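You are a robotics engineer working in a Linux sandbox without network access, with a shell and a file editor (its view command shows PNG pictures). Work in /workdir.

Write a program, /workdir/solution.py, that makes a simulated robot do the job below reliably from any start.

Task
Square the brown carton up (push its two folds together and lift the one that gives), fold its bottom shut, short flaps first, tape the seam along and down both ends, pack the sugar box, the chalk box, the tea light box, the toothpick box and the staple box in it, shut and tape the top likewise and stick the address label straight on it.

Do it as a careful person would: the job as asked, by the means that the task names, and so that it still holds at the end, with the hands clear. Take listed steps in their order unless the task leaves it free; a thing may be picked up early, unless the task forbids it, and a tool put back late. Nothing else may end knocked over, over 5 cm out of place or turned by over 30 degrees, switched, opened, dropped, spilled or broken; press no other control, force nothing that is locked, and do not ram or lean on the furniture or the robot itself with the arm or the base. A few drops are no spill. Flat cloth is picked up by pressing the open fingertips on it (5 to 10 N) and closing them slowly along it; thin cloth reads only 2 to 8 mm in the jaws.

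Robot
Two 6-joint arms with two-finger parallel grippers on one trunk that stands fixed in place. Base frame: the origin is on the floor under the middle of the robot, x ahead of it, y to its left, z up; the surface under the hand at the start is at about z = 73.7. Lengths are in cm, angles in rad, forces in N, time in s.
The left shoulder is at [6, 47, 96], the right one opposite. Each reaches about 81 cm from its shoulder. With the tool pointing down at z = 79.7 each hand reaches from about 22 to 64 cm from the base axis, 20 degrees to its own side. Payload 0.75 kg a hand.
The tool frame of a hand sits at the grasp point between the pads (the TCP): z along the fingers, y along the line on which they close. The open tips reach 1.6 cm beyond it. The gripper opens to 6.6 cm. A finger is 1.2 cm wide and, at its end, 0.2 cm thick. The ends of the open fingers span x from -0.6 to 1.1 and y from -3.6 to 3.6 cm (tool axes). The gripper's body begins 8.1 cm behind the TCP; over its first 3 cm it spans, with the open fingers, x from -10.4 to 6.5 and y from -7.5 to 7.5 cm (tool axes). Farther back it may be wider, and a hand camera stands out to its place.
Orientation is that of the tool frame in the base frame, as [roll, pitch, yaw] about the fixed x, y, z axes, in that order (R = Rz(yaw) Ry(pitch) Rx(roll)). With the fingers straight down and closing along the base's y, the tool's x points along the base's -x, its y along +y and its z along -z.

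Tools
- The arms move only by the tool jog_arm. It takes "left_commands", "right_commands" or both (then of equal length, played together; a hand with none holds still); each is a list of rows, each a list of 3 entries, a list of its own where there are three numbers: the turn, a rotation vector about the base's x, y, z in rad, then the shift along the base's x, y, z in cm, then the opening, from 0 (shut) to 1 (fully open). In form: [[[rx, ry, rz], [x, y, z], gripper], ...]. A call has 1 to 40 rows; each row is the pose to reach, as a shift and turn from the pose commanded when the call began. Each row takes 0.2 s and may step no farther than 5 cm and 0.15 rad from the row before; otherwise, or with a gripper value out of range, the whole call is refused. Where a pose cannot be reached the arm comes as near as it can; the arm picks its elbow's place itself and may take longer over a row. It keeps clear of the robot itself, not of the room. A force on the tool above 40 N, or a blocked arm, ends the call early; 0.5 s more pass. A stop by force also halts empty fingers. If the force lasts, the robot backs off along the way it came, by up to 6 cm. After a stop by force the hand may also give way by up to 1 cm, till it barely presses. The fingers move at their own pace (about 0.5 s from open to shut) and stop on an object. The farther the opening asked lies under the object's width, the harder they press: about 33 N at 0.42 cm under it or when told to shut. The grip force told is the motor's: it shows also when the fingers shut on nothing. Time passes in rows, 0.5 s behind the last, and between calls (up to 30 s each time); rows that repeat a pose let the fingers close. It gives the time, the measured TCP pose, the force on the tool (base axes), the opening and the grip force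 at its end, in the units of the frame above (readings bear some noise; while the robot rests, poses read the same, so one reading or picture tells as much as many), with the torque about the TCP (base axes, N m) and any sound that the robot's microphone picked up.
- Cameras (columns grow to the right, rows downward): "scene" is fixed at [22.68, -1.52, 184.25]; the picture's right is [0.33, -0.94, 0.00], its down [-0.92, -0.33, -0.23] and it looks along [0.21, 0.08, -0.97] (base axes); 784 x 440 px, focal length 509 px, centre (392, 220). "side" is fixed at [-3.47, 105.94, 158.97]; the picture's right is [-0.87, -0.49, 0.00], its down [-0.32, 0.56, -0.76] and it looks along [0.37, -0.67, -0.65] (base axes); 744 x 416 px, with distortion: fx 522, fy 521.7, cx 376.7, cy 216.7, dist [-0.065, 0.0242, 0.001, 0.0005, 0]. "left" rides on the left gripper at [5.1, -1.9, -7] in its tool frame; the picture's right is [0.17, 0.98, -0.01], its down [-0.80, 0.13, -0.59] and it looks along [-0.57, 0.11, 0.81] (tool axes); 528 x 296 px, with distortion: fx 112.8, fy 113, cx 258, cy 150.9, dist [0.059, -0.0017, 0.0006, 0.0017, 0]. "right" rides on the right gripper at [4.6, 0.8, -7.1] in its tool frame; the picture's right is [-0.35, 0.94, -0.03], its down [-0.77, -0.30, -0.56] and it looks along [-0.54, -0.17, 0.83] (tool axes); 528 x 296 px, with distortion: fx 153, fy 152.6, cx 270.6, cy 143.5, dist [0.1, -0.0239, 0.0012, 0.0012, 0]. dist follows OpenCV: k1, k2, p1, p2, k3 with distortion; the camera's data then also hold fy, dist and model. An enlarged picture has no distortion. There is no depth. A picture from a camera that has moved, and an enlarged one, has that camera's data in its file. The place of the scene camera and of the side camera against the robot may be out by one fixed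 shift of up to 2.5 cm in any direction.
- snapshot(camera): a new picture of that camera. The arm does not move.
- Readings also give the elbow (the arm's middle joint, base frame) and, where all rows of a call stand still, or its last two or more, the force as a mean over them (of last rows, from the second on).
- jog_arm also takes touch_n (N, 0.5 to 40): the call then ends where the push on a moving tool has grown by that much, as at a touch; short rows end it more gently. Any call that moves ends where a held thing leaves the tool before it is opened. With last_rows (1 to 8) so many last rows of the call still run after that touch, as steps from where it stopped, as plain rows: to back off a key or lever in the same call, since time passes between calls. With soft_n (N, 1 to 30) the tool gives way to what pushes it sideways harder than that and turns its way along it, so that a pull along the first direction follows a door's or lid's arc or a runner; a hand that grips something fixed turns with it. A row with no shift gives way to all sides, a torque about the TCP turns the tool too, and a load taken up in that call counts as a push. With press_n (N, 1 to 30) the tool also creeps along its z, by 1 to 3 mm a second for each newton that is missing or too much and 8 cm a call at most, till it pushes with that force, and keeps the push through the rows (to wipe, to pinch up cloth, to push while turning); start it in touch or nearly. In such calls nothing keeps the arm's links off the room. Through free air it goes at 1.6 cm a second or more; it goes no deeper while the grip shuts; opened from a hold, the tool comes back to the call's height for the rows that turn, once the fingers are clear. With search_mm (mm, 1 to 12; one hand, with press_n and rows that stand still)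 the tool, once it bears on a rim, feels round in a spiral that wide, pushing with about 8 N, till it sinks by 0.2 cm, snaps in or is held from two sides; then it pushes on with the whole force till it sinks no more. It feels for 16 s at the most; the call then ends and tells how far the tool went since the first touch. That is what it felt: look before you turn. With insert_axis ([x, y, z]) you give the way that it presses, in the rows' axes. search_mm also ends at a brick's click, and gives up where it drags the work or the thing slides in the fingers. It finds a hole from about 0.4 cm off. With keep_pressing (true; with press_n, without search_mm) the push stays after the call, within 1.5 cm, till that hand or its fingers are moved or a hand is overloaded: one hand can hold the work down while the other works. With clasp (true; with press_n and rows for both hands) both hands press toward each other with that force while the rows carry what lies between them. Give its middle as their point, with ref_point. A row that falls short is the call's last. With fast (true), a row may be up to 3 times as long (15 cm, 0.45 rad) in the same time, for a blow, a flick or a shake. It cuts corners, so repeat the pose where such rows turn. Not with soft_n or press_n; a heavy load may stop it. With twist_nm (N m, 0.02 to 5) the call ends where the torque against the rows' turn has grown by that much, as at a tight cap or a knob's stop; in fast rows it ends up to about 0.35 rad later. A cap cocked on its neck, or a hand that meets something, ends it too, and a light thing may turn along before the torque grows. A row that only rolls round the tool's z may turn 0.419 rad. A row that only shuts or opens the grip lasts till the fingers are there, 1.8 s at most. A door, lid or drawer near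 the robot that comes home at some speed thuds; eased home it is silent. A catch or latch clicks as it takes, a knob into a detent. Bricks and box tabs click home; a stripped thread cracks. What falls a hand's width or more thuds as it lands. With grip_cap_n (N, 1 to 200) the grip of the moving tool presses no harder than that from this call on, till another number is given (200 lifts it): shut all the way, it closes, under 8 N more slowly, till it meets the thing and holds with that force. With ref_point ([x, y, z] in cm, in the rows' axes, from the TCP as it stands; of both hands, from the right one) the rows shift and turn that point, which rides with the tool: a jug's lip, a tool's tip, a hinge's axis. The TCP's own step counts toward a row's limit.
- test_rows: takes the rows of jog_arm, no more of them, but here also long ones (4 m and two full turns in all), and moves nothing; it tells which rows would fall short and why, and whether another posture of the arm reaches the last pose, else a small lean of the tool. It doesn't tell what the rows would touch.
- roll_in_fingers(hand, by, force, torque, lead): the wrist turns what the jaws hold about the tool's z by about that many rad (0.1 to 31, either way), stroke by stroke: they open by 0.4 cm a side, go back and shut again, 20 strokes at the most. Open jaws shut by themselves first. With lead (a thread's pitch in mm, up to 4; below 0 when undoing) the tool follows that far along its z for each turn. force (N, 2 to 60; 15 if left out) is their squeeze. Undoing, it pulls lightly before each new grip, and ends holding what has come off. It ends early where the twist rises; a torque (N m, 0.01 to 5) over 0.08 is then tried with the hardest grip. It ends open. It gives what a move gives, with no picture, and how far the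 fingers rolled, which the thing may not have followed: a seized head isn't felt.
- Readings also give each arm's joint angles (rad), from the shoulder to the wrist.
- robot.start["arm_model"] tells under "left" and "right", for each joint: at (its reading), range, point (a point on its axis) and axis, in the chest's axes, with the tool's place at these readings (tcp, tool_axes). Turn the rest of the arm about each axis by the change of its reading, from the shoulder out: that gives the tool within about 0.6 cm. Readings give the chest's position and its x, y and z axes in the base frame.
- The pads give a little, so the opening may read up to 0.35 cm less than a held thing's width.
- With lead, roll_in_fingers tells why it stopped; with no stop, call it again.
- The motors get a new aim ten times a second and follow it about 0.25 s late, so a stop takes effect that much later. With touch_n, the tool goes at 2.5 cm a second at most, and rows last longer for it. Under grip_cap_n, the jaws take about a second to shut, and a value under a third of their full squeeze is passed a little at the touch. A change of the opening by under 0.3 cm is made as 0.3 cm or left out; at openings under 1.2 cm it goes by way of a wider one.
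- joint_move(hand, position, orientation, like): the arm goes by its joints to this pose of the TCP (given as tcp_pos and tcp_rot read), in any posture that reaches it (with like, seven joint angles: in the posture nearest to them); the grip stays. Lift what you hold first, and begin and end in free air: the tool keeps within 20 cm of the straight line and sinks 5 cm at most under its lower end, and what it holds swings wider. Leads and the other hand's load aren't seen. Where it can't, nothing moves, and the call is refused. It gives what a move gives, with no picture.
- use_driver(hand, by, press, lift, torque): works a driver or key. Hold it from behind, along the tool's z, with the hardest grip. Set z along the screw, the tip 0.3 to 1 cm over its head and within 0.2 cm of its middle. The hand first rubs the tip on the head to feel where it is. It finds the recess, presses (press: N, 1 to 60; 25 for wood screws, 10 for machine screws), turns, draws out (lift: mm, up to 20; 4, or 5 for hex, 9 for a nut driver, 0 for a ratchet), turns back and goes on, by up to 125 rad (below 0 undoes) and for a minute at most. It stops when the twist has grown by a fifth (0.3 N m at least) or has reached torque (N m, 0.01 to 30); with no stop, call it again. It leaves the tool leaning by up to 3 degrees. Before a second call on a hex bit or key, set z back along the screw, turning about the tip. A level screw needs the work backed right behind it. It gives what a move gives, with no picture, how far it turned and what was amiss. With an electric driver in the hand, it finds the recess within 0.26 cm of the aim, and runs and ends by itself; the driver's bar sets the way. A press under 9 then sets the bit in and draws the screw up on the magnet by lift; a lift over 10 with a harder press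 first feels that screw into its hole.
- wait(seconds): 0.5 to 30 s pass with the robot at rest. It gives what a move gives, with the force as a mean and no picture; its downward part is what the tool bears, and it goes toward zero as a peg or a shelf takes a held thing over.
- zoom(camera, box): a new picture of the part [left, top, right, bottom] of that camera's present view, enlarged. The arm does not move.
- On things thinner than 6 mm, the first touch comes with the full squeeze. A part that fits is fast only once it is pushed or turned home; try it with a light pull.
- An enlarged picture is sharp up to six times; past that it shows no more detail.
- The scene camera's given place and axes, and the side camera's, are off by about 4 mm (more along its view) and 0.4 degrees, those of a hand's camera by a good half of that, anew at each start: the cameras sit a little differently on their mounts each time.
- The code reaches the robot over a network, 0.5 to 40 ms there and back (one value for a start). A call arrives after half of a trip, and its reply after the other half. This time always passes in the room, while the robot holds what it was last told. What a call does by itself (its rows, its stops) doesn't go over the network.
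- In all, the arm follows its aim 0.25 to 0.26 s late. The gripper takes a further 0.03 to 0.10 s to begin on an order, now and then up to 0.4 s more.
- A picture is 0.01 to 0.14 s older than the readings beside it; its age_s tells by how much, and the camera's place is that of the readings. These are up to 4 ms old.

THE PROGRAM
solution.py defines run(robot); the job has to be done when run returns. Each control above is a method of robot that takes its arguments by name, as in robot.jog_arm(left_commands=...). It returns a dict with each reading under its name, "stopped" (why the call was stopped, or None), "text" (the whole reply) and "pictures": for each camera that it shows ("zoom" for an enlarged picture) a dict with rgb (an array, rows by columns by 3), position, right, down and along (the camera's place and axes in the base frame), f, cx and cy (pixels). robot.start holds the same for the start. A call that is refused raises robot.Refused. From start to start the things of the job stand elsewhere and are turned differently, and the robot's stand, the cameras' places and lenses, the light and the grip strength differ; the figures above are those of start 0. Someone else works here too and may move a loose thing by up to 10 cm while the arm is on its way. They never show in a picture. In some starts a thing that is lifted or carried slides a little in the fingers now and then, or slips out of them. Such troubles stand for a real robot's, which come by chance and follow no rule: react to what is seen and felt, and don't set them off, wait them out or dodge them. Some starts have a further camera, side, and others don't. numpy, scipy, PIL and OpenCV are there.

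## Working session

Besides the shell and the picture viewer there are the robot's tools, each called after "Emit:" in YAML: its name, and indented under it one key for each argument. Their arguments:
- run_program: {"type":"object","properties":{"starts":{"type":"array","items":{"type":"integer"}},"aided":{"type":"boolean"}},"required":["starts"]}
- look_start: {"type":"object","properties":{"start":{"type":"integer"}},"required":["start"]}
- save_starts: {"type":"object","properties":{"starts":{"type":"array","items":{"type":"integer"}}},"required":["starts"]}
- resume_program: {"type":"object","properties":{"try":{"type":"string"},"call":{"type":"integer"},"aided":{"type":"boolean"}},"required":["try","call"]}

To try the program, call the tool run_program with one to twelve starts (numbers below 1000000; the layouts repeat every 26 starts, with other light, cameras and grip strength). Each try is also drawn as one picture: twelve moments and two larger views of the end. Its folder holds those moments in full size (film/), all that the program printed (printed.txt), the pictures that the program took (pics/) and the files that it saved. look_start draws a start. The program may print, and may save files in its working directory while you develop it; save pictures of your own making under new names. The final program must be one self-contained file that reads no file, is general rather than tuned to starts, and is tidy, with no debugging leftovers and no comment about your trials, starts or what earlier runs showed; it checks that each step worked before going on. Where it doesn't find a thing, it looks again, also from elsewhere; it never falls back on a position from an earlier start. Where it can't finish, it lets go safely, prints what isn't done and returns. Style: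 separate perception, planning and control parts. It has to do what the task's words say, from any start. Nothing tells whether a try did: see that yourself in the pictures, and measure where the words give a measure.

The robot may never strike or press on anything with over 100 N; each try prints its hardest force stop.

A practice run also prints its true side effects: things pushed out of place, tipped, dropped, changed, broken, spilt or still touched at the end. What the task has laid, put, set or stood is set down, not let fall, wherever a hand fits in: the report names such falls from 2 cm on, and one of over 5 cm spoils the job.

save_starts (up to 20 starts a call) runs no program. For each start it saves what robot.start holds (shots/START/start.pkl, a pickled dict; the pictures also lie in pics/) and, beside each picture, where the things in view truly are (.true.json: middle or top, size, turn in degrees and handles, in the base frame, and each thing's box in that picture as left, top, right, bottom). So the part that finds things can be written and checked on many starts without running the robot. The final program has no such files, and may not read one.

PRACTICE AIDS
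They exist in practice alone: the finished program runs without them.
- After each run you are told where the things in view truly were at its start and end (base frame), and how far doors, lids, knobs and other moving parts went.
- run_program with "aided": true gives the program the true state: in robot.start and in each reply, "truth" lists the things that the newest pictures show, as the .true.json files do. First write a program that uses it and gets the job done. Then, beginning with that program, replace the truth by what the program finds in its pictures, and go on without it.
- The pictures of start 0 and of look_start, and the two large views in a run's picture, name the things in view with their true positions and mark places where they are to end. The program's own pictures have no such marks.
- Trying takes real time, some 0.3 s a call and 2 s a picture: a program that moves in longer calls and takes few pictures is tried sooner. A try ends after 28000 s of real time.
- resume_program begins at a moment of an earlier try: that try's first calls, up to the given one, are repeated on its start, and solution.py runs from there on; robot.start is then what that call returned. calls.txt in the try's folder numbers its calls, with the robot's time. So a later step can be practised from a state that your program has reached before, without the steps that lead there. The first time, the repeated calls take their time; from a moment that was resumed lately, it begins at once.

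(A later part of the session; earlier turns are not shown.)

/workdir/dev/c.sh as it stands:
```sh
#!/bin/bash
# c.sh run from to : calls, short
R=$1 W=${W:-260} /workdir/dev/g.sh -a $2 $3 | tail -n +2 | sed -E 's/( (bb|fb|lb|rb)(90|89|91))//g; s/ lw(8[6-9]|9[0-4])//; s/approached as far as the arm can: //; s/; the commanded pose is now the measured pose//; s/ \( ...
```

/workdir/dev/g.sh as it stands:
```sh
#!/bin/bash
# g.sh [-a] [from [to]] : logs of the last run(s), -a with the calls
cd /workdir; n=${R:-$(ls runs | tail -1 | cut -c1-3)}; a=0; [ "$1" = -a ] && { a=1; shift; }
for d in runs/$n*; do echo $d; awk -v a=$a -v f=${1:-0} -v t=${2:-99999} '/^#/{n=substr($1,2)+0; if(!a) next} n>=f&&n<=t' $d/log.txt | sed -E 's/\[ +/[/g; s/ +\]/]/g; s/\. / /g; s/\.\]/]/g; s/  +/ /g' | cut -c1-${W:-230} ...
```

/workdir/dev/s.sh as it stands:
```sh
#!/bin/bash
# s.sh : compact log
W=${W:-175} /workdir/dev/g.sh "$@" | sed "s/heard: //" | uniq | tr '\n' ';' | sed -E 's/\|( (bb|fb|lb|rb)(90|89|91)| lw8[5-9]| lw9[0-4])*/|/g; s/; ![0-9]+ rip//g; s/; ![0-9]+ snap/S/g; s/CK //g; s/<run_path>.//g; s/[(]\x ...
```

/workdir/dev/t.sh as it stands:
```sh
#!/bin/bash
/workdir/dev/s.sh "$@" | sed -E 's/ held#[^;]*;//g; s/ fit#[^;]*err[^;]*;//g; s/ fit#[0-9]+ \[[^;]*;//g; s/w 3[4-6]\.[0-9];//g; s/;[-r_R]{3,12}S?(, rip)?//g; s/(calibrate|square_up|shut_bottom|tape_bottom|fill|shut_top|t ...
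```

Emit:
run_program:
  starts: [1033,1034,1041,1042,1043,1044,1045,1046,1047,1048,1049,1050]
  aided: true

```text
start 1033: the program ran to its end; ended at 1719 s after 776 calls; force stops 0; side effects: none; picture: runs/149_start1033/film.png
truly, at the start (base frame, cm): brown carton middle [40.2, 15.2, 75.1], turned -78.0 degrees; sugar box middle [34.8, 46.0, 76.7], turned 119.0 degrees; brown carton inside top [35.8, 14.2, 82.7], turned -78.0 degrees; chalk box middle [47.5, 35.4, 76.0], turned 5.0 degrees; tea light box middle [24.8, 46.2, 76.6], turned -142.0 degrees; toothpick box middle [22.1, 31.8, 76.6], turned -83.0 degrees; staple box middle [36.4, 29.0, 76.2], turned -114.0 degrees; address label middle [49.9, -34.1, 82.4], turned -86.0 degrees; brown carton back bottom flap middle [34.7, -1.3, 76.0], turned to 0.0 degrees (shut 90.0, open 0.0); brown carton front bottom flap middle [31.5, 13.3, 75.1], turned to 0.0 degrees (shut 90.0, open 0.0); brown carton left bottom flap middle [31.2, 16.3, 75.7], turned to 0.0 degrees (shut 90.0, open 0.0); brown carton back wall middle [43.4, 0.5, 76.0], turned to 178.0 degrees (shut 90.0, open 0.0); brown carton left wall middle [39.5, 18.1, 75.7], turned to 2.0 degrees (shut 90.0, open 0.0); brown carton back top flap middle [52.0, 2.4, 76.0], turned to 0.0 degrees (shut 90.0, open 0.0); brown carton front top flap middle [48.9, 17.1, 75.1], turned to 0.0 degrees (shut 90.0, open 0.0); brown carton left top flap middle [47.9, 19.9, 75.7], turned to 0.0 degrees (shut 90.0, open 0.0)
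truly, at the end (base frame, cm): brown carton middle [45.8, 10.7, 80.1], turned -41.0 degrees; sugar box middle [39.8, 4.7, 77.0], turned 50.0 degrees; brown carton inside top [40.8, 4.8, 75.7], turned -41.0 degrees; chalk box middle [40.6, 5.2, 79.9], turned -130.0 degrees; tea light box middle [45.1, -0.1, 77.3], turned 49.0 degrees; toothpick box middle [34.0, 9.8, 77.3], turned -133.0 degrees; staple box middle [41.4, 6.2, 82.3], turned -129.0 degrees; address label middle [38.5, 2.9, 85.4], turned 50.0 degrees
truly, parts that move: brown carton back bottom flap turns from 90 (shut) to 0 (open) degrees: 0 at the start, -1.5 to 90.3 on the way, 90 at the end; brown carton front bottom flap turns from 90 (shut) to 0 (open) degrees: 0 at the start, -0.1 to 90.3 on the way, 90 at the end; brown carton left bottom flap turns from 90 (shut) to 0 (open) degrees: 0 at the start, -15.2 to 127.1 on the way, 89.7 at the end; brown carton back wall turns from 90 (shut) to 0 (open) degrees: 178 at the start, 45 to 178 on the way, 87.7 at the end; brown carton left wall turns from 90 (shut) to 0 (open) degrees: 2 at the start, 2 to 135 on the way, 92.3 at the end; brown carton back top flap turns from 90 (shut) to 0 (open) degrees: 0 at the start, -99.7 to 90.3 on the way, 90.2 at the end; brown carton front top flap turns from 90 (shut) to 0 (open) degrees: 0 at the start, -5.3 to 90.3 on the way, 90.2 at the end; brown carton left top flap turns from 90 (shut) to 0 (open) degrees: 0 at the start, -14.1 to 125.1 on the way, 89.9 at the end

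start 1034: the program ran to its end; ended at 792 s after 371 calls; force stops 0; side effects: none; picture: runs/149_start1034/film.png
truly, at the start (base frame, cm): brown carton middle [46.6, 2.3, 74.0], turned -98.0 degrees; sugar box middle [34.5, 44.3, 75.6], turned -142.0 degrees; brown carton inside top [42.2, 2.9, 81.7], turned -98.0 degrees; chalk box middle [38.3, 25.6, 74.9], turned 102.0 degrees; tea light box middle [25.4, 33.4, 75.5], turned 112.0 degrees; toothpick box middle [29.8, 18.8, 75.5], turned -47.0 degrees; staple box middle [52.2, 25.6, 75.1], turned 176.0 degrees; address label middle [52.6, -46.8, 81.3], turned -100.0 degrees; brown carton back bottom flap middle [35.7, -11.3, 74.9], turned to 0.0 degrees (shut 90.0, open 0.0); brown carton front bottom flap middle [37.8, 3.6, 74.0], turned to 0.0 degrees (shut 90.0, open 0.0); brown carton left bottom flap middle [38.6, 6.5, 74.6], turned to 0.0 degrees (shut 90.0, open 0.0); brown carton right bottom flap middle [35.7, -14.3, 74.3], turned to -0.0 degrees (shut 90.0, open 0.0); brown carton back wall middle [44.5, -12.5, 74.9], turned to 178.0 degrees (shut 90.0, open 0.0); brown carton left wall middle [47.1, 5.3, 74.6], turned to 2.0 degrees (shut 90.0, open 0.0); brown carton back top flap middle [53.3, -13.8, 74.9], turned to 0.0 degrees (shut 90.0, open 0.0); brown carton front top flap middle [55.4, 1.1, 74.0], turned to 0.0 degrees (shut 90.0, open 0.0)
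truly, at the end (base frame, cm): brown carton middle [29.9, -3.0, 86.5], turned -54.0 degrees; sugar box middle [34.5, 44.3, 75.6], turned -142.0 degrees; brown carton inside top [36.1, 1.5, 90.9], turned -54.0 degrees; chalk box middle [38.3, 25.6, 74.9], turned 102.0 degrees; tea light box middle [25.4, 33.4, 75.5], turned 112.0 degrees; toothpick box middle [29.2, 23.5, 75.5], turned 13.0 degrees; staple box middle [51.0, 27.8, 75.1], turned 156.0 degrees; address label middle [52.6, -46.8, 81.3], turned -100.0 degrees; brown carton right bottom flap middle [40.2, -4.1, 91.3], turned to 87.7 degrees (shut 90.0, open 0.0); brown carton right wall middle [42.4, -7.3, 86.5], turned to 89.2 degrees (shut 90.0, open 0.0); brown carton front bottom flap middle [30.5, -2.5, 95.3], turned to 11.2 degrees (shut 90.0, open 0.0); brown carton back bottom flap middle [40.0, 4.1, 93.9], turned to 52.5 degrees (shut 90.0, open 0.0); red tape gun middle [62.0, -19.5, 76.7], turned 146.0 degrees; brown carton right top flap middle [42.4, -7.3, 78.0], turned to 0.0 degrees (shut 90.0, open 0.0)
truly, parts that move: brown carton back bottom flap turns from 90 (shut) to 0 (open) degrees: 0 at the start, -2.6 to 90.3 on the way, 52.5 at the end; brown carton front bottom flap turns from 90 (shut) to 0 (open) degrees: 0 at the start, -1.4 to 26.6 on the way, 11.2 at the end; brown carton left bottom flap turns from 90 (shut) to 0 (open) degrees: 0 at the start, -13.8 to 128.8 on the way, 86.6 at the end; brown carton right bottom flap turns from 90 (shut) to 0 (open) degrees: -0 at the start, -14.6 to 129.3 on the way, 87.7 at the end; brown carton back wall turns from 90 (shut) to 0 (open) degrees: 178 at the start, 45 to 178 on the way, 90.8 at the end; brown carton left wall turns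 from 90 (shut) to 0 (open) degrees: 2 at the start, 2 to 135 on the way, 89.2 at the end; brown carton back top flap turns from 90 (shut) to 0 (open) degrees: 0 at the start, 0 to 3.1 on the way, 1 at the end; brown carton front top flap turns from 90 (shut) to 0 (open) degrees: 0 at the start, -2.7 to 1.1 on the way, 1.1 at the end

start 1041: the program ran to its end; ended at 1653 s after 819 calls; force stops 0; side effects: none; picture: runs/149_start1041/film.png
truly, at the start (base frame, cm): brown carton middle [46.8, 10.4, 74.9], turned -98.0 degrees; sugar box middle [55.5, 43.5, 76.5], turned -50.0 degrees; brown carton inside top [42.4, 11.1, 82.6], turned -98.0 degrees; chalk box middle [62.6, 29.9, 75.8], turned 158.0 degrees; tea light box middle [36.9, 35.6, 76.4], turned -44.0 degrees; toothpick box middle [51.3, 34.5, 76.4], turned -165.0 degrees; staple box middle [38.4, 46.2, 76.0], turned -72.0 degrees; address label middle [38.6, -38.9, 82.2], turned -98.0 degrees; brown carton back bottom flap middle [35.8, -3.1, 75.8], turned to 0.0 degrees (shut 90.0, open 0.0); brown carton back wall middle [44.6, -4.4, 75.8], turned to 178.0 degrees (shut 90.0, open 0.0); brown carton front bottom flap middle [38.0, 11.7, 74.9], turned to 0.0 degrees (shut 90.0, open 0.0); brown carton left bottom flap middle [38.8, 14.6, 75.6], turned to 0.0 degrees (shut 90.0, open 0.0); brown carton left wall middle [47.2, 13.4, 75.6], turned to 2.0 degrees (shut 90.0, open 0.0); brown carton back top flap middle [53.4, -5.7, 75.8], turned to 0.0 degrees (shut 90.0, open 0.0); brown carton front top flap middle [55.6, 9.1, 74.9], turned to 0.0 degrees (shut 90.0, open 0.0); brown carton left top flap middle [55.6, 12.2, 75.6], turned to 0.0 degrees (shut 90.0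, open 0.0)
truly, at the end (base frame, cm): brown carton middle [46.1, 10.4, 80.0], turned -36.0 degrees; sugar box middle [40.6, 3.2, 76.9], turned -126.0 degrees; brown carton inside top [41.6, 4.2, 75.5], turned -36.0 degrees; chalk box middle [41.0, 3.9, 79.8], turned 55.0 degrees; tea light box middle [46.8, -0.4, 77.2], turned -126.0 degrees; toothpick box middle [34.7, 7.6, 77.2], turned 57.0 degrees; staple box middle [42.6, 6.0, 82.2], turned -124.0 degrees; address label middle [40.0, 1.8, 85.2], turned 53.0 degrees
truly, parts that move: brown carton back bottom flap turns from 90 (shut) to 0 (open) degrees: 0 at the start, -1.5 to 90.3 on the way, 90 at the end; brown carton back wall turns from 90 (shut) to 0 (open) degrees: 178 at the start, 45 to 178 on the way, 87.8 at the end; brown carton front bottom flap turns from 90 (shut) to 0 (open) degrees: 0 at the start, 0 to 90.3 on the way, 90 at the end; brown carton left bottom flap turns from 90 (shut) to 0 (open) degrees: 0 at the start, -14.3 to 127.7 on the way, 89.7 at the end; brown carton left wall turns from 90 (shut) to 0 (open) degrees: 2 at the start, 2 to 135 on the way, 92.2 at the end; brown carton back top flap turns from 90 (shut) to 0 (open) degrees: 0 at the start, -95.8 to 90.3 on the way, 90.3 at the end; brown carton front top flap turns from 90 (shut) to 0 (open) degrees: 0 at the start, -5.1 to 90.3 on the way, 90.2 at the end; brown carton left top flap turns from 90 (shut) to 0 (open) degrees: 0 at the start, -13.5 to 124.8 on the way, 90 at the end

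start 1042: the program ran to its end; ended at 1656 s after 771 calls; force stops 0; side effects: none; picture: runs/149_start1042/film.png
truly, at the start (base frame, cm): brown carton middle [44.3, 7.9, 74.1], turned -78.0 degrees; sugar box middle [57.4, 22.7, 75.7], turned -29.0 degrees; brown carton inside top [40.0, 6.9, 81.8], turned -78.0 degrees; chalk box middle [67.9, 23.0, 75.0], turned 72.0 degrees; tea light box middle [55.3, 46.7, 75.6], turned 65.0 degrees; toothpick box middle [37.2, 26.1, 75.6], turned -104.0 degrees; staple box middle [46.7, 38.3, 75.2], turned -4.0 degrees; address label middle [43.2, -46.7, 81.5], turned -93.0 degrees; brown carton back bottom flap middle [38.8, -8.7, 75.0], turned to 0.0 degrees (shut 90.0, open 0.0); brown carton back wall middle [47.5, -6.8, 75.0], turned to 178.0 degrees (shut 90.0, open 0.0); brown carton front bottom flap middle [35.7, 6.0, 74.1], turned to 0.0 degrees (shut 90.0, open 0.0); brown carton left bottom flap middle [35.4, 9.0, 74.8], turned to 0.0 degrees (shut 90.0, open 0.0); brown carton left wall middle [43.7, 10.8, 74.8], turned to 2.0 degrees (shut 90.0, open 0.0); red tape gun middle [40.2, -26.6, 76.8], turned 31.0 degrees; brown carton back top flap middle [56.2, -4.9, 75.0], turned to 0.0 degrees (shut 90.0, open 0.0); brown carton front top flap middle [53.0, 9.7, 74.1], turned to 0.0 degrees (shut 90.0, open 0.0)
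truly, at the end (base frame, cm): brown carton middle [45.8, 12.3, 79.2], turned -32.0 degrees; sugar box middle [40.8, 4.8, 76.1], turned -121.0 degrees; brown carton inside top [41.8, 5.8, 74.7], turned -32.0 degrees; chalk box middle [41.2, 5.6, 79.0], turned 59.0 degrees; tea light box middle [46.8, 1.4, 76.4], turned -121.0 degrees; toothpick box middle [34.4, 9.8, 76.4], turned -123.0 degrees; staple box middle [42.2, 6.9, 81.4], turned -122.0 degrees; address label middle [39.8, 3.3, 84.4], turned 59.0 degrees
truly, parts that move: brown carton back bottom flap turns from 90 (shut) to 0 (open) degrees: 0 at the start, -1.5 to 90.3 on the way, 90 at the end; brown carton back wall turns from 90 (shut) to 0 (open) degrees: 178 at the start, 45 to 178 on the way, 88.3 at the end; brown carton front bottom flap turns from 90 (shut) to 0 (open) degrees: 0 at the start, -1.3 to 90.3 on the way, 90 at the end; brown carton left bottom flap turns from 90 (shut) to 0 (open) degrees: 0 at the start, -15.3 to 128.3 on the way, 89.7 at the end; brown carton left wall turns from 90 (shut) to 0 (open) degrees: 2 at the start, 2 to 135 on the way, 91.7 at the end; brown carton back top flap turns from 90 (shut) to 0 (open) degrees: 0 at the start, -96.9 to 90.3 on the way, 90.3 at the end; brown carton front top flap turns from 90 (shut) to 0 (open) degrees: 0 at the start, -5.5 to 90.3 on the way, 90.2 at the end; brown carton left top flap turns from 90 (shut) to 0 (open) degrees: 0 at the start, -14.6 to 127.5 on the way, 90 at the end

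start 1043: the program ran to its end; ended at 1635 s after 860 calls; force stops 0; side effects: none; picture: runs/149_start1043/film.png
truly, at the start (base frame, cm): brown carton middle [39.0, 9.3, 75.1], turned -56.0 degrees; sugar box middle [34.4, 45.6, 76.7], turned -15.0 degrees; brown carton inside top [35.3, 6.8, 82.8], turned -56.0 degrees; chalk box middle [34.4, 27.1, 76.0], turned -79.0 degrees; tea light box middle [50.8, 36.8, 76.6], turned -113.0 degrees; toothpick box middle [47.9, 48.5, 76.6], turned -28.0 degrees; staple box middle [62.4, 36.9, 76.2], turned -117.0 degrees; address label middle [58.9, -36.9, 82.4], turned -78.0 degrees; brown carton back bottom flap middle [40.0, -8.1, 76.0], turned to 0.0 degrees (shut 90.0, open 0.0); brown carton right bottom flap middle [42.0, -10.3, 75.4], turned to -0.0 degrees (shut 90.0, open 0.0); brown carton front bottom flap middle [31.6, 4.4, 75.1], turned to 0.0 degrees (shut 90.0, open 0.0); brown carton back wall middle [47.4, -3.1, 76.0], turned to 178.0 degrees (shut 90.0, open 0.0); brown carton left bottom flap middle [30.3, 7.1, 75.8], turned to 0.0 degrees (shut 90.0, open 0.0); brown carton left wall middle [37.3, 11.8, 75.8], turned to 2.0 degrees (shut 90.0, open 0.0); brown carton back top flap middle [54.7, 1.9, 76.0], turned to 0.0 degrees (shut 90.0, open 0.0); brown carton front top flap middle [46.3, 14.3, 75.1], turned to 0.0 degrees (shut 90.0, open 0.0)
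truly, at the end (base frame, cm): brown carton middle [45.5, 10.9, 80.2], turned -37.0 degrees; sugar box middle [40.1, 4.3, 77.1], turned -125.0 degrees; brown carton inside top [40.9, 4.8, 75.7], turned -37.0 degrees; chalk box middle [40.3, 4.6, 80.0], turned -125.0 degrees; tea light box middle [45.4, 0.4, 77.3], turned 54.0 degrees; toothpick box middle [34.1, 9.2, 77.4], turned -126.0 degrees; staple box middle [41.7, 6.8, 82.4], turned 55.0 degrees; address label middle [38.9, 2.7, 85.4], turned 54.0 degrees
truly, parts that move: brown carton back bottom flap turns from 90 (shut) to 0 (open) degrees: 0 at the start, 0 to 90.3 on the way, 90 at the end; brown carton right bottom flap turns from 90 (shut) to 0 (open) degrees: -0 at the start, -14.9 to 129.5 on the way, 89.7 at the end; brown carton front bottom flap turns from 90 (shut) to 0 (open) degrees: 0 at the start, 0 to 90.3 on the way, 90 at the end; brown carton back wall turns from 90 (shut) to 0 (open) degrees: 178 at the start, 45 to 178 on the way, 87.8 at the end; brown carton left bottom flap turns from 90 (shut) to 0 (open) degrees: 0 at the start, -13.1 to 125.5 on the way, 89.7 at the end; brown carton left wall turns from 90 (shut) to 0 (open) degrees: 2 at the start, 2 to 135 on the way, 92.2 at the end; brown carton back top flap turns from 90 (shut) to 0 (open) degrees: 0 at the start, -99.4 to 90.3 on the way, 90.3 at the end; brown carton front top flap turns from 90 (shut) to 0 (open) degrees: 0 at the start, -4.9 to 90.3 on the way, 90.2 at the end

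start 1044: the program ran to its end; ended at 1594 s after 752 calls; force stops 0; side effects: none; picture: runs/149_start1044/film.png
truly, at the start (base frame, cm): brown carton middle [43.5, 4.4, 74.3], turned -100.0 degrees; sugar box middle [64.3, 37.9, 76.0], turned -1.0 degrees; brown carton inside top [39.1, 5.2, 82.0], turned -100.0 degrees; chalk box middle [62.9, 22.5, 75.3], turned -129.0 degrees; tea light box middle [39.7, 29.6, 75.9], turned 106.0 degrees; toothpick box middle [40.5, 40.7, 75.9], turned -96.0 degrees; staple box middle [51.6, 25.8, 75.5], turned -62.0 degrees; address label middle [29.8, -43.4, 81.7], turned -126.0 degrees; brown carton back bottom flap middle [32.2, -8.9, 75.2], turned to 0.0 degrees (shut 90.0, open 0.0); brown carton back wall middle [41.0, -10.4, 75.2], turned to 178.0 degrees (shut 90.0, open 0.0); brown carton front bottom flap middle [34.7, 5.9, 74.3], turned to 0.0 degrees (shut 90.0, open 0.0); brown carton left bottom flap middle [35.6, 8.8, 75.0], turned to 0.0 degrees (shut 90.0, open 0.0); brown carton left wall middle [44.0, 7.4, 75.0], turned to 2.0 degrees (shut 90.0, open 0.0); brown carton back top flap middle [49.8, -11.8, 75.2], turned to 0.0 degrees (shut 90.0, open 0.0); brown carton front top flap middle [52.3, 2.9, 74.3], turned to 0.0 degrees (shut 90.0, open 0.0); brown carton left top flap middle [52.4, 6.0, 75.0], turned to 0.0 degrees (shut 90.0, open 0.0)
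truly, at the end (base frame, cm): brown carton middle [45.7, 10.0, 79.4], turned -36.0 degrees; sugar box middle [40.8, 3.1, 76.3], turned -125.0 degrees; brown carton inside top [41.2, 3.8, 74.9], turned -36.0 degrees; chalk box middle [41.1, 3.4, 79.2], turned 55.0 degrees; tea light box middle [46.4, -1.3, 76.6], turned 54.0 degrees; toothpick box middle [34.6, 7.6, 76.6], turned -121.0 degrees; staple box middle [41.7, 4.8, 81.6], turned -125.0 degrees; address label middle [39.3, 1.3, 84.7], turned 54.0 degrees
truly, parts that move: brown carton back bottom flap turns from 90 (shut) to 0 (open) degrees: 0 at the start, 0 to 90.3 on the way, 90 at the end; brown carton back wall turns from 90 (shut) to 0 (open) degrees: 178 at the start, 45 to 178 on the way, 90 at the end; brown carton front bottom flap turns from 90 (shut) to 0 (open) degrees: 0 at the start, 0 to 90.3 on the way, 90 at the end; brown carton left bottom flap turns from 90 (shut) to 0 (open) degrees: 0 at the start, -15.1 to 130.1 on the way, 89.7 at the end; brown carton left wall turns from 90 (shut) to 0 (open) degrees: 2 at the start, 2 to 135 on the way, 90 at the end; brown carton back top flap turns from 90 (shut) to 0 (open) degrees: 0 at the start, -97.6 to 90.3 on the way, 90.3 at the end; brown carton front top flap turns from 90 (shut) to 0 (open) degrees: 0 at the start, -4.7 to 90.3 on the way, 90.2 at the end; brown carton left top flap turns from 90 (shut) to 0 (open) degrees: 0 at the start, -12.6 to 129 on the way, 90 at the end

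start 1045: the program ran to its end; ended at 1551 s after 728 calls; force stops 0; side effects: none; picture: runs/149_start1045/film.png
truly, at the start (base frame, cm): brown carton middle [44.4, 4.8, 73.8], turned -79.0 degrees; sugar box middle [37.7, 21.6, 75.4], turned -52.0 degrees; brown carton inside top [40.0, 4.0, 81.4], turned -79.0 degrees; chalk box middle [61.8, 30.2, 74.7], turned -99.0 degrees; tea light box middle [37.8, 37.2, 75.3], turned -15.0 degrees; toothpick box middle [54.6, 28.4, 75.3], turned 81.0 degrees; staple box middle [59.2, 14.1, 74.9], turned 117.0 degrees; address label middle [37.5, -52.4, 81.1], turned -117.0 degrees; brown carton back bottom flap middle [38.5, -11.5, 74.7], turned to 0.0 degrees (shut 90.0, open 0.0); brown carton front bottom flap middle [35.7, 3.2, 73.8], turned to 0.0 degrees (shut 90.0, open 0.0); brown carton left bottom flap middle [35.5, 6.2, 74.4], turned to 0.0 degrees (shut 90.0, open 0.0); brown carton back wall middle [47.2, -9.9, 74.7], turned to 178.0 degrees (shut 90.0, open 0.0); brown carton left wall middle [43.9, 7.8, 74.4], turned to 2.0 degrees (shut 90.0, open 0.0); brown carton left top flap middle [52.2, 9.4, 74.4], turned to 0.0 degrees (shut 90.0, open 0.0); brown carton front top flap middle [53.1, 6.5, 73.8], turned to 0.0 degrees (shut 90.0, open 0.0); brown carton back top flap middle [55.9, -8.3, 74.7], turned to 0.0 degrees (shut 90.0, open 0.0)
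truly, at the end (base frame, cm): brown carton middle [44.8, 10.1, 78.8], turned -37.0 degrees; sugar box middle [40.7, 4.3, 75.7], turned -128.0 degrees; brown carton inside top [40.1, 4.0, 74.4], turned -37.0 degrees; chalk box middle [39.5, 3.2, 78.6], turned -126.0 degrees; tea light box middle [44.7, -1.3, 76.0], turned -133.0 degrees; toothpick box middle [33.0, 8.0, 76.0], turned 53.0 degrees; staple box middle [40.9, 5.2, 81.0], turned 54.0 degrees; address label middle [38.5, 1.5, 84.1], turned 53.0 degrees
truly, parts that move: brown carton back bottom flap turns from 90 (shut) to 0 (open) degrees: 0 at the start, -0.4 to 90.3 on the way, 90 at the end; brown carton front bottom flap turns from 90 (shut) to 0 (open) degrees: 0 at the start, 0 to 90.3 on the way, 90 at the end; brown carton left bottom flap turns from 90 (shut) to 0 (open) degrees: 0 at the start, -12.8 to 128.5 on the way, 89.7 at the end; brown carton back wall turns from 90 (shut) to 0 (open) degrees: 178 at the start, 45 to 178 on the way, 90 at the end; brown carton left wall turns from 90 (shut) to 0 (open) degrees: 2 at the start, 2 to 135 on the way, 90 at the end; brown carton left top flap turns from 90 (shut) to 0 (open) degrees: 0 at the start, -12.2 to 126.1 on the way, 90 at the end; brown carton front top flap turns from 90 (shut) to 0 (open) degrees: 0 at the start, -4.8 to 90.3 on the way, 90.2 at the end; brown carton back top flap turns from 90 (shut) to 0 (open) degrees: 0 at the start, -95.5 to 90.3 on the way, 90.3 at the end

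start 1046: the program ran to its end; ended at 1551 s after 741 calls; force stops 0; side effects: tape gun is still touched; picture: runs/149_start1046/film.png
truly, at the start (base frame, cm): brown carton middle [37.4, 2.8, 74.5], turned -91.0 degrees; sugar box middle [60.7, 19.4, 76.1], turned 86.0 degrees; brown carton inside top [32.9, 2.9, 82.2], turned -91.0 degrees; chalk box middle [40.3, 42.1, 75.4], turned 118.0 degrees; tea light box middle [51.2, 34.2, 76.0], turned -40.0 degrees; toothpick box middle [36.3, 26.8, 76.0], turned 14.0 degrees; staple box middle [46.1, 25.1, 75.6], turned 71.0 degrees; address label middle [42.7, -47.0, 81.8], turned -105.0 degrees; brown carton back wall middle [37.0, -12.2, 75.4], turned to 178.0 degrees (shut 90.0, open 0.0); brown carton back bottom flap middle [28.1, -12.0, 75.4], turned to 0.0 degrees (shut 90.0, open 0.0); brown carton left wall middle [37.5, 5.8, 75.1], turned to 2.0 degrees (shut 90.0, open 0.0); brown carton front bottom flap middle [28.5, 3.0, 74.5], turned to 0.0 degrees (shut 90.0, open 0.0); brown carton back top flap middle [45.9, -12.4, 75.4], turned to 0.0 degrees (shut 90.0, open 0.0); brown carton left bottom flap middle [29.0, 6.0, 75.1], turned to 0.0 degrees (shut 90.0, open 0.0); brown carton front top flap middle [46.3, 2.6, 74.5], turned to 0.0 degrees (shut 90.0, open 0.0); brown carton left top flap middle [46.0, 5.6, 75.1], turned to 0.0 degrees (shut 90.0, open 0.0)
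truly, at the end (base frame, cm): brown carton middle [46.0, 10.0, 79.5], turned -38.0 degrees; sugar box middle [40.4, 3.5, 76.5], turned 53.0 degrees; brown carton inside top [41.3, 3.9, 75.1], turned -38.0 degrees; chalk box middle [40.7, 3.8, 79.4], turned 52.0 degrees; tea light box middle [46.0, -0.4, 76.7], turned -129.0 degrees; toothpick box middle [34.8, 9.2, 76.7], turned -131.0 degrees; staple box middle [42.0, 5.6, 81.8], turned 54.0 degrees; address label middle [39.1, 1.4, 84.8], turned 55.0 degrees; red tape gun middle [62.6, -27.8, 77.2], turned 41.0 degrees; brown carton right wall middle [49.4, -2.5, 79.5], turned to 92.3 degrees (shut 90.0, open 0.0); label feeder middle [45.3, -47.7, 78.1], turned -105.0 degrees; brown carton right top flap middle [46.5, 0.0, 84.2], turned to 90.0 degrees (shut 90.0, open 0.0); leaflet middle [79.5, 5.5, 87.6], turned -102.0 degrees; brown carton back wall middle [36.0, -1.7, 79.5], turned to 87.7 degrees (shut 90.0, open 0.0); brown carton back top flap middle [38.4, 1.3, 84.6], turned to 90.3 degrees (shut 90.0, open 0.0); brown carton back bottom flap middle [38.4, 1.3, 74.5], turned to 90.0 degrees (shut 90.0, open 0.0)
truly, parts that move: brown carton back wall turns from 90 (shut) to 0 (open) degrees: 178 at the start, 45 to 178 on the way, 87.7 at the end; brown carton back bottom flap turns from 90 (shut) to 0 (open) degrees: 0 at the start, -1.5 to 90.3 on the way, 90 at the end; brown carton left wall turns from 90 (shut) to 0 (open) degrees: 2 at the start, 2 to 135 on the way, 92.3 at the end; brown carton front bottom flap turns from 90 (shut) to 0 (open) degrees: 0 at the start, -0.3 to 90.3 on the way, 90 at the end; brown carton back top flap turns from 90 (shut) to 0 (open) degrees: 0 at the start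, -97.9 to 90.3 on the way, 90.3 at the end; brown carton left bottom flap turns from 90 (shut) to 0 (open) degrees: 0 at the start, -12.9 to 126.1 on the way, 89.7 at the end; brown carton front top flap turns from 90 (shut) to 0 (open) degrees: 0 at the start, -4.8 to 90.3 on the way, 90.2 at the end; brown carton left top flap turns from 90 (shut) to 0 (open) degrees: 0 at the start, -12.6 to 124.4 on the way, 90 at the end

start 1047: the program ran to its end; ended at 1574 s after 734 calls; force stops 0; side effects: none; picture: runs/149_start1047/film.png
truly, at the start (base frame, cm): brown carton middle [38.9, -8.8, 74.2], turned -93.0 degrees; sugar box middle [63.4, 9.7, 75.7], turned -60.0 degrees; brown carton inside top [34.5, -8.7, 81.8], turned -93.0 degrees; chalk box middle [40.9, 35.8, 75.0], turned -121.0 degrees; tea light box middle [51.4, 32.3, 75.6], turned 3.0 degrees; toothpick box middle [57.2, 1.0, 75.6], turned 62.0 degrees; staple box middle [40.8, 12.4, 75.2], turned -178.0 degrees; address label middle [29.7, -58.0, 81.4], turned -90.0 degrees; brown carton left bottom flap middle [30.6, -5.5, 74.8], turned to 0.0 degrees (shut 90.0, open 0.0); brown carton left wall middle [39.0, -5.8, 74.8], turned to 2.0 degrees (shut 90.0, open 0.0); brown carton back bottom flap middle [29.4, -23.4, 75.0], turned to 0.1 degrees (shut 90.0, open 0.0); brown carton back wall middle [38.2, -23.8, 75.0], turned to 178.0 degrees (shut 90.0, open 0.0); brown carton front bottom flap middle [30.0, -8.4, 74.2], turned to 0.0 degrees (shut 90.0, open 0.0); brown carton left top flap middle [47.5, -6.2, 74.8], turned to 0.0 degrees (shut 90.0, open 0.0); brown carton back top flap middle [47.1, -24.2, 75.0], turned to 0.0 degrees (shut 90.0, open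 0.0); brown carton front top flap middle [47.8, -9.2, 74.2], turned to 0.0 degrees (shut 90.0, open 0.0)
truly, at the end (base frame, cm): brown carton middle [45.5, 9.9, 79.2], turned -37.0 degrees; sugar box middle [40.0, 3.7, 76.1], turned -128.0 degrees; brown carton inside top [40.9, 3.8, 74.7], turned -37.0 degrees; chalk box middle [40.3, 4.5, 79.0], turned 52.0 degrees; tea light box middle [45.5, -0.2, 76.3], turned -125.0 degrees; toothpick box middle [34.3, 8.4, 76.4], turned 52.0 degrees; staple box middle [41.4, 5.6, 81.4], turned 54.0 degrees; address label middle [38.9, 1.4, 84.4], turned 53.0 degrees; label feeder middle [29.9, -56.6, 77.7], turned -83.0 degrees
truly, parts that move: brown carton left bottom flap turns from 90 (shut) to 0 (open) degrees: 0 at the start, -12.5 to 124.7 on the way, 89.7 at the end; brown carton left wall turns from 90 (shut) to 0 (open) degrees: 2 at the start, 2 to 135 on the way, 92.3 at the end; brown carton back bottom flap turns from 90 (shut) to 0 (open) degrees: 0.1 at the start, -0 to 90.3 on the way, 90 at the end; brown carton back wall turns from 90 (shut) to 0 (open) degrees: 178 at the start, 45 to 178 on the way, 87.7 at the end; brown carton front bottom flap turns from 90 (shut) to 0 (open) degrees: 0 at the start, 0 to 90.3 on the way, 90 at the end; brown carton left top flap turns from 90 (shut) to 0 (open) degrees: 0 at the start, -10.7 to 123.6 on the way, 90 at the end; brown carton back top flap turns from 90 (shut) to 0 (open) degrees: 0 at the start, -97 to 90.3 on the way, 90.3 at the end; brown carton front top flap turns from 90 (shut) to 0 (open) degrees: 0 at the start, -4.7 to 90.3 on the way, 90.2 at the end

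start 1048: the program ran to its end; ended at 1610 s after 788 calls; force stops 0; side effects: none; picture: runs/149_start1048/film.png
truly, at the start (base frame, cm): brown carton middle [35.6, 12.9, 73.3], turned -95.0 degrees; sugar box middle [36.2, 35.0, 74.9], turned 71.0 degrees; brown carton inside top [31.1, 13.2, 80.9], turned -95.0 degrees; chalk box middle [64.1, 14.6, 74.2], turned -6.0 degrees; tea light box middle [54.4, 24.1, 74.8], turned -22.0 degrees; toothpick box middle [67.4, 27.3, 74.8], turned 80.0 degrees; staple box middle [48.9, 48.4, 74.4], turned 83.0 degrees; address label middle [35.0, -40.8, 80.6], turned -79.0 degrees; brown carton back wall middle [34.4, -2.1, 74.2], turned to 178.0 degrees (shut 90.0, open 0.0); brown carton back top flap middle [43.3, -2.8, 74.2], turned to 0.0 degrees (shut 90.0, open 0.0); brown carton back bottom flap middle [25.5, -1.4, 74.2], turned to 0.0 degrees (shut 90.0, open 0.0); brown carton front top flap middle [44.4, 12.2, 73.3], turned to 0.0 degrees (shut 90.0, open 0.0); brown carton left wall middle [35.8, 15.9, 73.9], turned to 2.0 degrees (shut 90.0, open 0.0); brown carton front bottom flap middle [26.7, 13.6, 73.3], turned to 0.0 degrees (shut 90.0, open 0.0); brown carton left top flap middle [44.3, 15.2, 73.9], turned to 0.0 degrees (shut 90.0, open 0.0); brown carton left bottom flap middle [27.3, 16.5, 73.9], turned to 0.0 degrees (shut 90.0, open 0.0)
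truly, at the end (base frame, cm): brown carton middle [45.2, 11.1, 78.3], turned -37.0 degrees; sugar box middle [39.8, 4.3, 75.2], turned 54.0 degrees; brown carton inside top [40.7, 4.9, 73.9], turned -37.0 degrees; chalk box middle [39.6, 4.7, 78.1], turned -126.0 degrees; tea light box middle [45.1, -0.3, 75.5], turned -130.0 degrees; toothpick box middle [33.3, 9.0, 75.5], turned 51.0 degrees; staple box middle [41.2, 6.3, 80.5], turned -125.0 degrees; address label middle [38.6, 3.0, 83.6], turned 55.0 degrees
truly, parts that move: brown carton back wall turns from 90 (shut) to 0 (open) degrees: 178 at the start, 45 to 178 on the way, 87.7 at the end; brown carton back top flap turns from 90 (shut) to 0 (open) degrees: 0 at the start, -99 to 90.3 on the way, 90.3 at the end; brown carton back bottom flap turns from 90 (shut) to 0 (open) degrees: 0 at the start, -0.2 to 90.3 on the way, 90 at the end; brown carton front top flap turns from 90 (shut) to 0 (open) degrees: 0 at the start, -4.5 to 90.3 on the way, 90.2 at the end; brown carton left wall turns from 90 (shut) to 0 (open) degrees: 2 at the start, 2 to 135 on the way, 92.3 at the end; brown carton front bottom flap turns from 90 (shut) to 0 (open) degrees: 0 at the start, 0 to 90.3 on the way, 90 at the end; brown carton left top flap turns from 90 (shut) to 0 (open) degrees: 0 at the start, -12.9 to 131 on the way, 90 at the end; brown carton left bottom flap turns from 90 (shut) to 0 (open) degrees: 0 at the start, -13.6 to 129 on the way, 89.7 at the end

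start 1049: the program ran to its end; ended at 1631 s after 780 calls; force stops 0; side effects: none; picture: runs/149_start1049/film.png
truly, at the start (base frame, cm): brown carton middle [42.6, 0.6, 73.8], turned -87.0 degrees; sugar box middle [60.5, 15.3, 75.5], turned -80.0 degrees; brown carton inside top [38.1, 0.4, 81.5], turned -87.0 degrees; chalk box middle [50.8, 35.6, 74.8], turned 78.0 degrees; tea light box middle [50.6, 21.2, 75.4], turned -54.0 degrees; toothpick box middle [32.3, 40.1, 75.4], turned -104.0 degrees; staple box middle [37.3, 17.7, 75.0], turned 85.0 degrees; address label middle [43.9, -49.4, 81.2], turned -87.0 degrees; brown carton back bottom flap middle [34.4, -14.7, 74.7], turned to 0.0 degrees (shut 90.0, open 0.0); brown carton right bottom flap middle [34.9, -17.7, 74.1], turned to -0.0 degrees (shut 90.0, open 0.0); brown carton front bottom flap middle [33.7, 0.2, 73.8], turned to 0.0 degrees (shut 90.0, open 0.0); brown carton back wall middle [43.3, -14.3, 74.7], turned to 178.0 degrees (shut 90.0, open 0.0); brown carton left bottom flap middle [33.9, 3.3, 74.5], turned to 0.0 degrees (shut 90.0, open 0.0); brown carton right wall middle [43.4, -17.4, 74.1], turned to 2.0 degrees (shut 90.0, open 0.0); brown carton left wall middle [42.4, 3.6, 74.5], turned to 2.0 degrees (shut 90.0, open 0.0); brown carton back top flap middle [52.1, -13.9, 74.7], turned to 0.0 degrees (shut 90.0, open 0.0)
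truly, at the end (base frame, cm): brown carton middle [45.8, 12.2, 78.9], turned -36.0 degrees; sugar box middle [40.3, 4.8, 75.8], turned -125.0 degrees; brown carton inside top [41.3, 5.9, 74.4], turned -36.0 degrees; chalk box middle [41.0, 5.6, 78.7], turned 55.0 degrees; tea light box middle [46.7, 1.0, 76.1], turned -122.0 degrees; toothpick box middle [35.0, 9.3, 76.1], turned -125.0 degrees; staple box middle [42.3, 7.3, 81.1], turned 53.0 degrees; address label middle [39.7, 3.2, 84.1], turned 55.0 degrees
truly, parts that move: brown carton back bottom flap turns from 90 (shut) to 0 (open) degrees: 0 at the start, -0.2 to 90.3 on the way, 90 at the end; brown carton right bottom flap turns from 90 (shut) to 0 (open) degrees: -0 at the start, -13.5 to 129.7 on the way, 89.7 at the end; brown carton front bottom flap turns from 90 (shut) to 0 (open) degrees: 0 at the start, 0 to 90.3 on the way, 90 at the end; brown carton back wall turns from 90 (shut) to 0 (open) degrees: 178 at the start, 45 to 178 on the way, 90.2 at the end; brown carton left bottom flap turns from 90 (shut) to 0 (open) degrees: 0 at the start, -12.9 to 126.5 on the way, 89.7 at the end; brown carton right wall turns from 90 (shut) to 0 (open) degrees: 2 at the start, 2 to 135 on the way, 89.8 at the end; brown carton left wall turns from 90 (shut) to 0 (open) degrees: 2 at the start, 2 to 135 on the way, 89.8 at the end; brown carton back top flap turns from 90 (shut) to 0 (open) degrees: 0 at the start, -95 to 90.3 on the way, 90.3 at the end

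start 1050: the program ran to its end; ended at 1696 s after 797 calls; force stops 0; side effects: none; picture: runs/149_start1050/film.png
truly, at the start (base frame, cm): brown carton middle [47.9, 13.5, 74.8], turned -78.0 degrees; sugar box middle [36.9, 30.0, 76.4], turned -107.0 degrees; brown carton inside top [43.5, 12.5, 82.5], turned -78.0 degrees; chalk box middle [58.0, 42.5, 75.7], turned -176.0 degrees; tea light box middle [46.8, 38.6, 76.3], turned -143.0 degrees; toothpick box middle [67.6, 36.5, 76.3], turned -102.0 degrees; staple box middle [66.6, 16.0, 75.9], turned 57.0 degrees; address label middle [47.5, -38.3, 82.2], turned -78.0 degrees; brown carton back bottom flap middle [42.3, -3.0, 75.7], turned to 0.0 degrees (shut 90.0, open 0.0); brown carton back wall middle [51.0, -1.2, 75.7], turned to 178.0 degrees (shut 90.0, open 0.0); brown carton front bottom flap middle [39.2, 11.6, 74.8], turned to 0.0 degrees (shut 90.0, open 0.0); brown carton left bottom flap middle [38.9, 14.7, 75.5], turned to 0.0 degrees (shut 90.0, open 0.0); brown carton left wall middle [47.2, 16.4, 75.5], turned to 2.0 degrees (shut 90.0, open 0.0); brown carton back top flap middle [59.7, 0.7, 75.7], turned to 0.0 degrees (shut 90.0, open 0.0); brown carton front top flap middle [56.5, 15.3, 74.8], turned to 0.0 degrees (shut 90.0, open 0.0); brown carton left top flap middle [55.5, 18.2, 75.5], turned to 0.0 degrees (shut 90.0, open 0.0)
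truly, at the end (base frame, cm): brown carton middle [44.9, 9.9, 79.9], turned -40.0 degrees; sugar box middle [39.3, 3.7, 76.8], turned -130.0 degrees; brown carton inside top [40.0, 4.0, 75.4], turned -40.0 degrees; chalk box middle [39.8, 4.3, 79.7], turned 50.0 degrees; tea light box middle [44.3, -0.8, 77.1], turned 50.0 degrees; toothpick box middle [33.6, 8.9, 77.1], turned 51.0 degrees; staple box middle [40.8, 5.6, 82.1], turned 51.0 degrees; address label middle [37.8, 1.8, 85.1], turned 51.0 degrees
truly, parts that move: brown carton back bottom flap turns from 90 (shut) to 0 (open) degrees: 0 at the start, -0.1 to 90.3 on the way, 90 at the end; brown carton back wall turns from 90 (shut) to 0 (open) degrees: 178 at the start, 45 to 178 on the way, 89.6 at the end; brown carton front bottom flap turns from 90 (shut) to 0 (open) degrees: 0 at the start, 0 to 90.3 on the way, 90 at the end; brown carton left bottom flap turns from 90 (shut) to 0 (open) degrees: 0 at the start, -12.2 to 127.9 on the way, 89.7 at the end; brown carton left wall turns from 90 (shut) to 0 (open) degrees: 2 at the start, 2 to 135 on the way, 90.4 at the end; brown carton back top flap turns from 90 (shut) to 0 (open) degrees: 0 at the start, -99.3 to 90.3 on the way, 90.3 at the end; brown carton front top flap turns from 90 (shut) to 0 (open) degrees: 0 at the start, -4.7 to 90.3 on the way, 90.2 at the end; brown carton left top flap turns from 90 (shut) to 0 (open) degrees: 0 at the start, -12.5 to 124.3 on the way, 90 at the end
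```

```bash
cd /workdir; dev/t.sh | sed 's/stopped[^;]*left the tool[^;]*;[^;]*;/SLIP;/g; s/(row [0-9]*: the arm can.t take that pose from this posture[^;]*;[^;]*;/SHORT;/g' | cut -c1-700
```

```text
runs/149_start1033;65;127;200;290;504;554;665;719;763;label [-3.5 -0.5 5.2] 1.0 [85.3, 85.4]
runs/149_start1034;65; !86 SLIP;again;again: the fold did not give.;173;246;again: the tape did not stick.; !300 right hand  SHORT; !322 right hand  SHORT; !328 SLIP;again; !369 SLIP;FAIL [steps tape_bottom tape persist tape_seam tape_first_half travel] Halt: stopped in 
runs/149_start1041;69;146;208;298;554;615;LOW agreed 27/28 #667;716;770;804;label [-2.5 -0 4.8] -1.0 [85.2, 85.3]
runs/149_start1042;65; !72 SLIP;again;141;203; !220 right hand  SHORT;295;MOVED#480 chalk box [63.2 24.8 75] [55.5 26.9 75];543;593;688;741;758;label [-3.3 0.9 5] 1.0 [84.4, 84.5]
runs/149_start1043;77;149;211;307;554;604; !621 SLIP;again;729;790; !805 SLIP;again;842;label [-3 -0.6 5.3] 1.0 [85.4, 85.5]
runs/149_start1044;66;131;193;282;MOVED#331 toothpick box [40.5 40.7 75.9] [46.5 42 75.9];MOVED#332 toothpick box [46.5 42 75.9] [48.1 42.3 75.9];522;572;669;722;739;label [-3 0.1 5.3] 0.0 [84.6, 84.7]
runs/149_start1045;66;122;184, snap;274;496;546;645;697;715;label [-3.6 0.2 5.3] 0.0 [84.0, 84.1]
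runs/149_start1046;65;MOVED#77 staple box [46.1 25.1 75.6] [50.2 22.5 75.6];MOVED#79 staple box [50.2 22.5 75.6] [53.7 20.2 75.6];126;188;278;477;527;626;679; !707 SLIP;again; !723 SLIP;again; !740 SLIP;FAIL [steps tidy_up return_gun persist <lambda> slide_gun go] Halt: stopped in row 4 (ri
runs/149_start1047;66;MOVED#84 toothpick box [57.2 1 75.6] [51.2 5.1 75.6];MOVED#84 brown carton [38.9 -8.8 74.2] [36.4 -8.2 74.2];152;214;303;510;560;662;717;721;label [-3.1 -0.7 5] 0.0 [84.4, 84.5]
runs/149_start1048;67;112;174;LOW agreed 27/28 #223;263;MOVED#334 toothpick box [67.4 27.3 74.8] [59.9 29.1 74.8];544;592; !663 right hand  (row 2: the arm would meet the robot's body; short by 2.6 cm and 0.122 rad) rip [-0.8, 0.97, 1.06S; !671 right hand  SHORT; !672 right hand  SHORT;692;748;772;label [-2.7 0.3 5.4] 2.0 [83.5, 83.6]
runs/149_start1049;68;140;202;292;536;586;687;742;765;label [-3.8 0.2 5] 1.0 [84.1, 84.2]
runs/149_start1050;64;136;198;285;MOVED#353 toothpick box [67.6 36.5 76.3] [59.7 38 76.3];MOVED#353 chalk box [58 42.5 75.7] [54 44.2 75.7];MOVED#499 staple box [66.6 16 75.9] [60.2 20.1 75.9];537;587; !675 right hand  (row 3: the arm would meet the robot's body; short by 1.6 cm and 0.07 rad) [-0.72, 0.84, 1.18, -1.28, 0.S; !683 right hand  (row 14: joint 4, 6 at its end (1 is at the shoulder); short by 0.4 cm and 0.052 rad) [1.45, -0.2, 1.74;703;756;783;label [-3.9 -0 5] 1.0 [85.1, 85.2];
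```

```bash
cd /workdir && F='s/ e \[[^]]*\]//g; s/|.*//; s/  */ /g'; dev/c.sh 149_start1046 680 741 | sed "$F" | cut -c1-130; sed -n '1,/    def roller(/p' src/52_job_tape.py
```

```text
#684 r [57.4 -43.4 86.1] F [-6 1 1] o 4.8 
#685 r [57.7 -43.6 86.1] F [-6 1 0] o 4.8 
#686 r [57.7 -43.6 85.9] F [-4 1 0] o 4.8 
#687 r [57.7 -43.7 85.9] F [0 0 1] o 4.8 
#688 r [58.4 -41.7 80.4] F [-5 0 1] o 4.8 
#689 r [58.6 -41.7 80.1] F [-3 0 2] o 4.8 
#690 r [58.6 -41.7 79.9] F [1 -1 2] o 4.8 
#691 r [58.7 -41.7 80] F [-3 0 4] o .0 
#692 r [54.4 -28.3 79.4] F [6 3 -3] o .0 
#693 r [53.8 -29.1 79.5] F [5 2 -3] o .0 
#694 r [53.8 -29.2 79.4] F [5 2 -2] o 4.8 
#695 r [51.7 -29.6 86] F [6 2 -3] o 4.8 
#696 r [10 -76.2 106.1] F [0 -2 -1] o 4.8 
#701 r [62.9 -24.7 86.1] F [-7 -2 0] o 4.8 
#702 r [63.3 -25 86.1] F [-7 -2 0] o 4.8 
#703 r [65.1 -23.8 80.4] F [-8 -3 1] o 4.8 
#704 r [65.2 -23.8 80] F [-6 -3 0] o 4.8 
#705 r [65.2 -23.8 79.8] F [0 0 2] o 4.8 
#706 r [65.1 -23.4 79.7] F [3 0 4] o 2.8 
#707 r [62.7 -24.7 79.8] F [-3 -1 0] o .0 
 !707 stopped in row 4 (right hand): the held thing left the tool; the commanded pose is now the
#708 
Trying again: stopped in row 4 (right hand): the held thing left the tool.
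#709 l [10 76 106] F [1 1 0] o 5.0 r [62.7 -24.7 79.8] F [3 1 0] o .0 
#710 l [9.9 76 106] F [1 0 0] o 6.6 
#711 r [61.4 -25.6 86.6] F [2 0 -4] o .0 
#712 r [9.9 -75.9 105.9] F [1 -5 0] o .0 
#717 r [63.1 -24.8 86.2] F [-6 -2 0] o 4.8 
#718 r [63.3 -25.3 86.1] F [-6 -2 1] o 4.8 
#719 r [65.3 -24.1 80.1] F [-7 -3 1] o 4.8 
#720 r [65.3 -24 79.9] F [-2 0 1] o 4.8 
#721 r [65.4 -24 79.7] F [2 0 8] o 4.8 
#722 r [65.3 -23.7 79.7] F [-3 0 8] o 2.8 
#723 r [62.6 -24.8 79.8] F [2 1 0] o .0 
 !723 stopped in row 4 (right hand): the held thing left the tool; the commanded pose is now the
#724 
Trying again: stopped in row 4 (right hand): the held thing left the tool.
#725 l [9.9 76 106] F [-1 -2 -2] o 6.6 r [62.6 -24.9 79.8] F [2 0 1] o .0 
#726 l [9.9 76 106] F [0 -2 -2] o 6.6 
#727 r [61.3 -25.9 86.8] F [1 1 -3] o .0 
#728 r [10 -76 105.9] F [0 -5 1] o .0 
#733 r [63 -25.4 86.2] F [-7 -1 0] o 4.8 
#734 r [63.3 -25.6 86] F [-8 -2 0] o 4.8 
#735 r [63.2 -25.6 86] F [-3 -1 1] o 4.8 
#736 r [64.9 -24.5 80.1] F [-7 -2 1] o 4.8 
#737 r [65 -24.4 79.8] F [-5 -1 1] o 4.8 
#738 r [65.1 -24.4 79.7] F [-4 -1 6] o 4.8 
#739 r [65 -24 79.7] F [-1 -1 3] o 2.8 
#740 r [62.6 -25 79.8] F [3 1 0] o .0 
 !740 stopped in row 4 (right hand): the held thing left the tool; the commanded pose is now the
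#741 
FAIL [('steps', 2791), ('tidy_up', 2597), ('return_gun', 2590), ('persist', 1704), ('<lambda>', 2590), ('slide_gun', 2208), ('go',

    # Handling the tape gun

    def holds_gun(self):
        return 1.6 < self.arms.opening("right") < 3.1

    def hold_gun(self, grip):
        """Notes the tool's pose in the frame of the gun that it holds."""
        self.gun_hold = grip
        self.arms.burden["right"], self.arms.contact["right"] = gun_burden(grip), apply(inv(grip), ROLLER)

    def slide_gun(self, goals):
        """Slides the lying gun to the first of the goals to which its way is free. False if there is none."""
        arms = self.arms
        path = next(filter(None, (gun_slide(self.work, goal) for goal in islice(goals, 20))), None)
        if path:
            arms.gap["right"] = GUN_GAP
            self.travel(right=path)
            arms.settle("right")
            check(arms.descend("right", raised(path[1], 0.8), 4), "the fingers came down on the tape gun")
            arms.bear("right", 12, 0.7)
            arms.go("right", gap=0, hold=4, grip_cap_n=15)
            arms.go("right", [raised(T, arms.aim["right"][2, 3] - path[1][2, 3]) for T in path[1:-1]], speed=5, turn=15)
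            arms.go("right", gap=GUN_GAP, hold=2)
            arms.go("right", path[-1], grip_cap_n=200)
        return bool(path)

    def free_gun(self):
        """Slides the gun to where it can be lifted, if it lies hemmed in or too far off. True if it was slid."""
        work = self.work
        return not free_to_lift(work, work.gun, 0.2, LIFTING_TORQUE) and self.slide_gun(gun_spots(work, work.gun))

    def reach_for_gun(self):
        """Brings the right fingers down beside the gun's handle. Returns the path that lifts the gun, or None if it lies elsewhere."""
        arms, work = self.arms, self.work
        self.locate_gun()
        if self.free_gun():
            return None
        path = gun_lift(work, work.gun) or gun_lift(work, work.gun, HOLDING_TORQUE)
        check(path, "the tape gun is out of reach")
        arms.gap["right"] = GUN_GAP
        self.travel(right=[backed(path[0], 8), *path])
        arms.settle("right")
        seen = fit_lying_gun(self.sight.from_hand("right"), work.gun)
        if seen is None or apart(seen, work.gun) > 2:
            return None
        path = [pose((apply(seen, GUN_GRIP) - apply(work.gun, GUN_GRIP)) / 2) @ T for T in path]
        if arms.descend("right", [backed(path[0], 6), backed(path[0], 1.8)], 6):
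            return path
        arms.go("right", backed(path[0], 8))
        return None

    def lift_gun(self):
        arms = self.arms
        path = first(filter(None, (self.reach_for_gun() for _ in range(5))), "the tape gun is not where it was seen")
        arms.go("right", path[0], speed=6)
        arms.go("right", gap=0, hold=4, grip_cap_n=15)
        check(self.holds_gun(), "the tape gun's handle was missed")
        path = inward_lift(self.work, self.work.gun, path)
        self.work.gun, self.gun_seat = None, TAPING_HOLD
        self.hold_gun(TAPING_HOLD)
        arms.go("right", path[1:], speed=8)
        check(self.holds_gun(), "the tape gun has slipped out")

    def take_gun(self):
        """Lifts the tape gun and lets it swing in the fingers till it hangs across them."""
        self.lift_gun()
        self.travel(right=[aloft(25, 20)], load=dangling_load(self.arms.aim["right"]))
        self.travel(right=[aloft(25, 90), aloft(25, 140)])
        self.arms.go("right", aloft(25, 137), hold=3)
        self.arms.go("right", hold=2, grip_cap_n=200)

    def held_gun(self):
        return self.arms.pose("right") @ inv(self.gun_hold)

    def roller(self):
```

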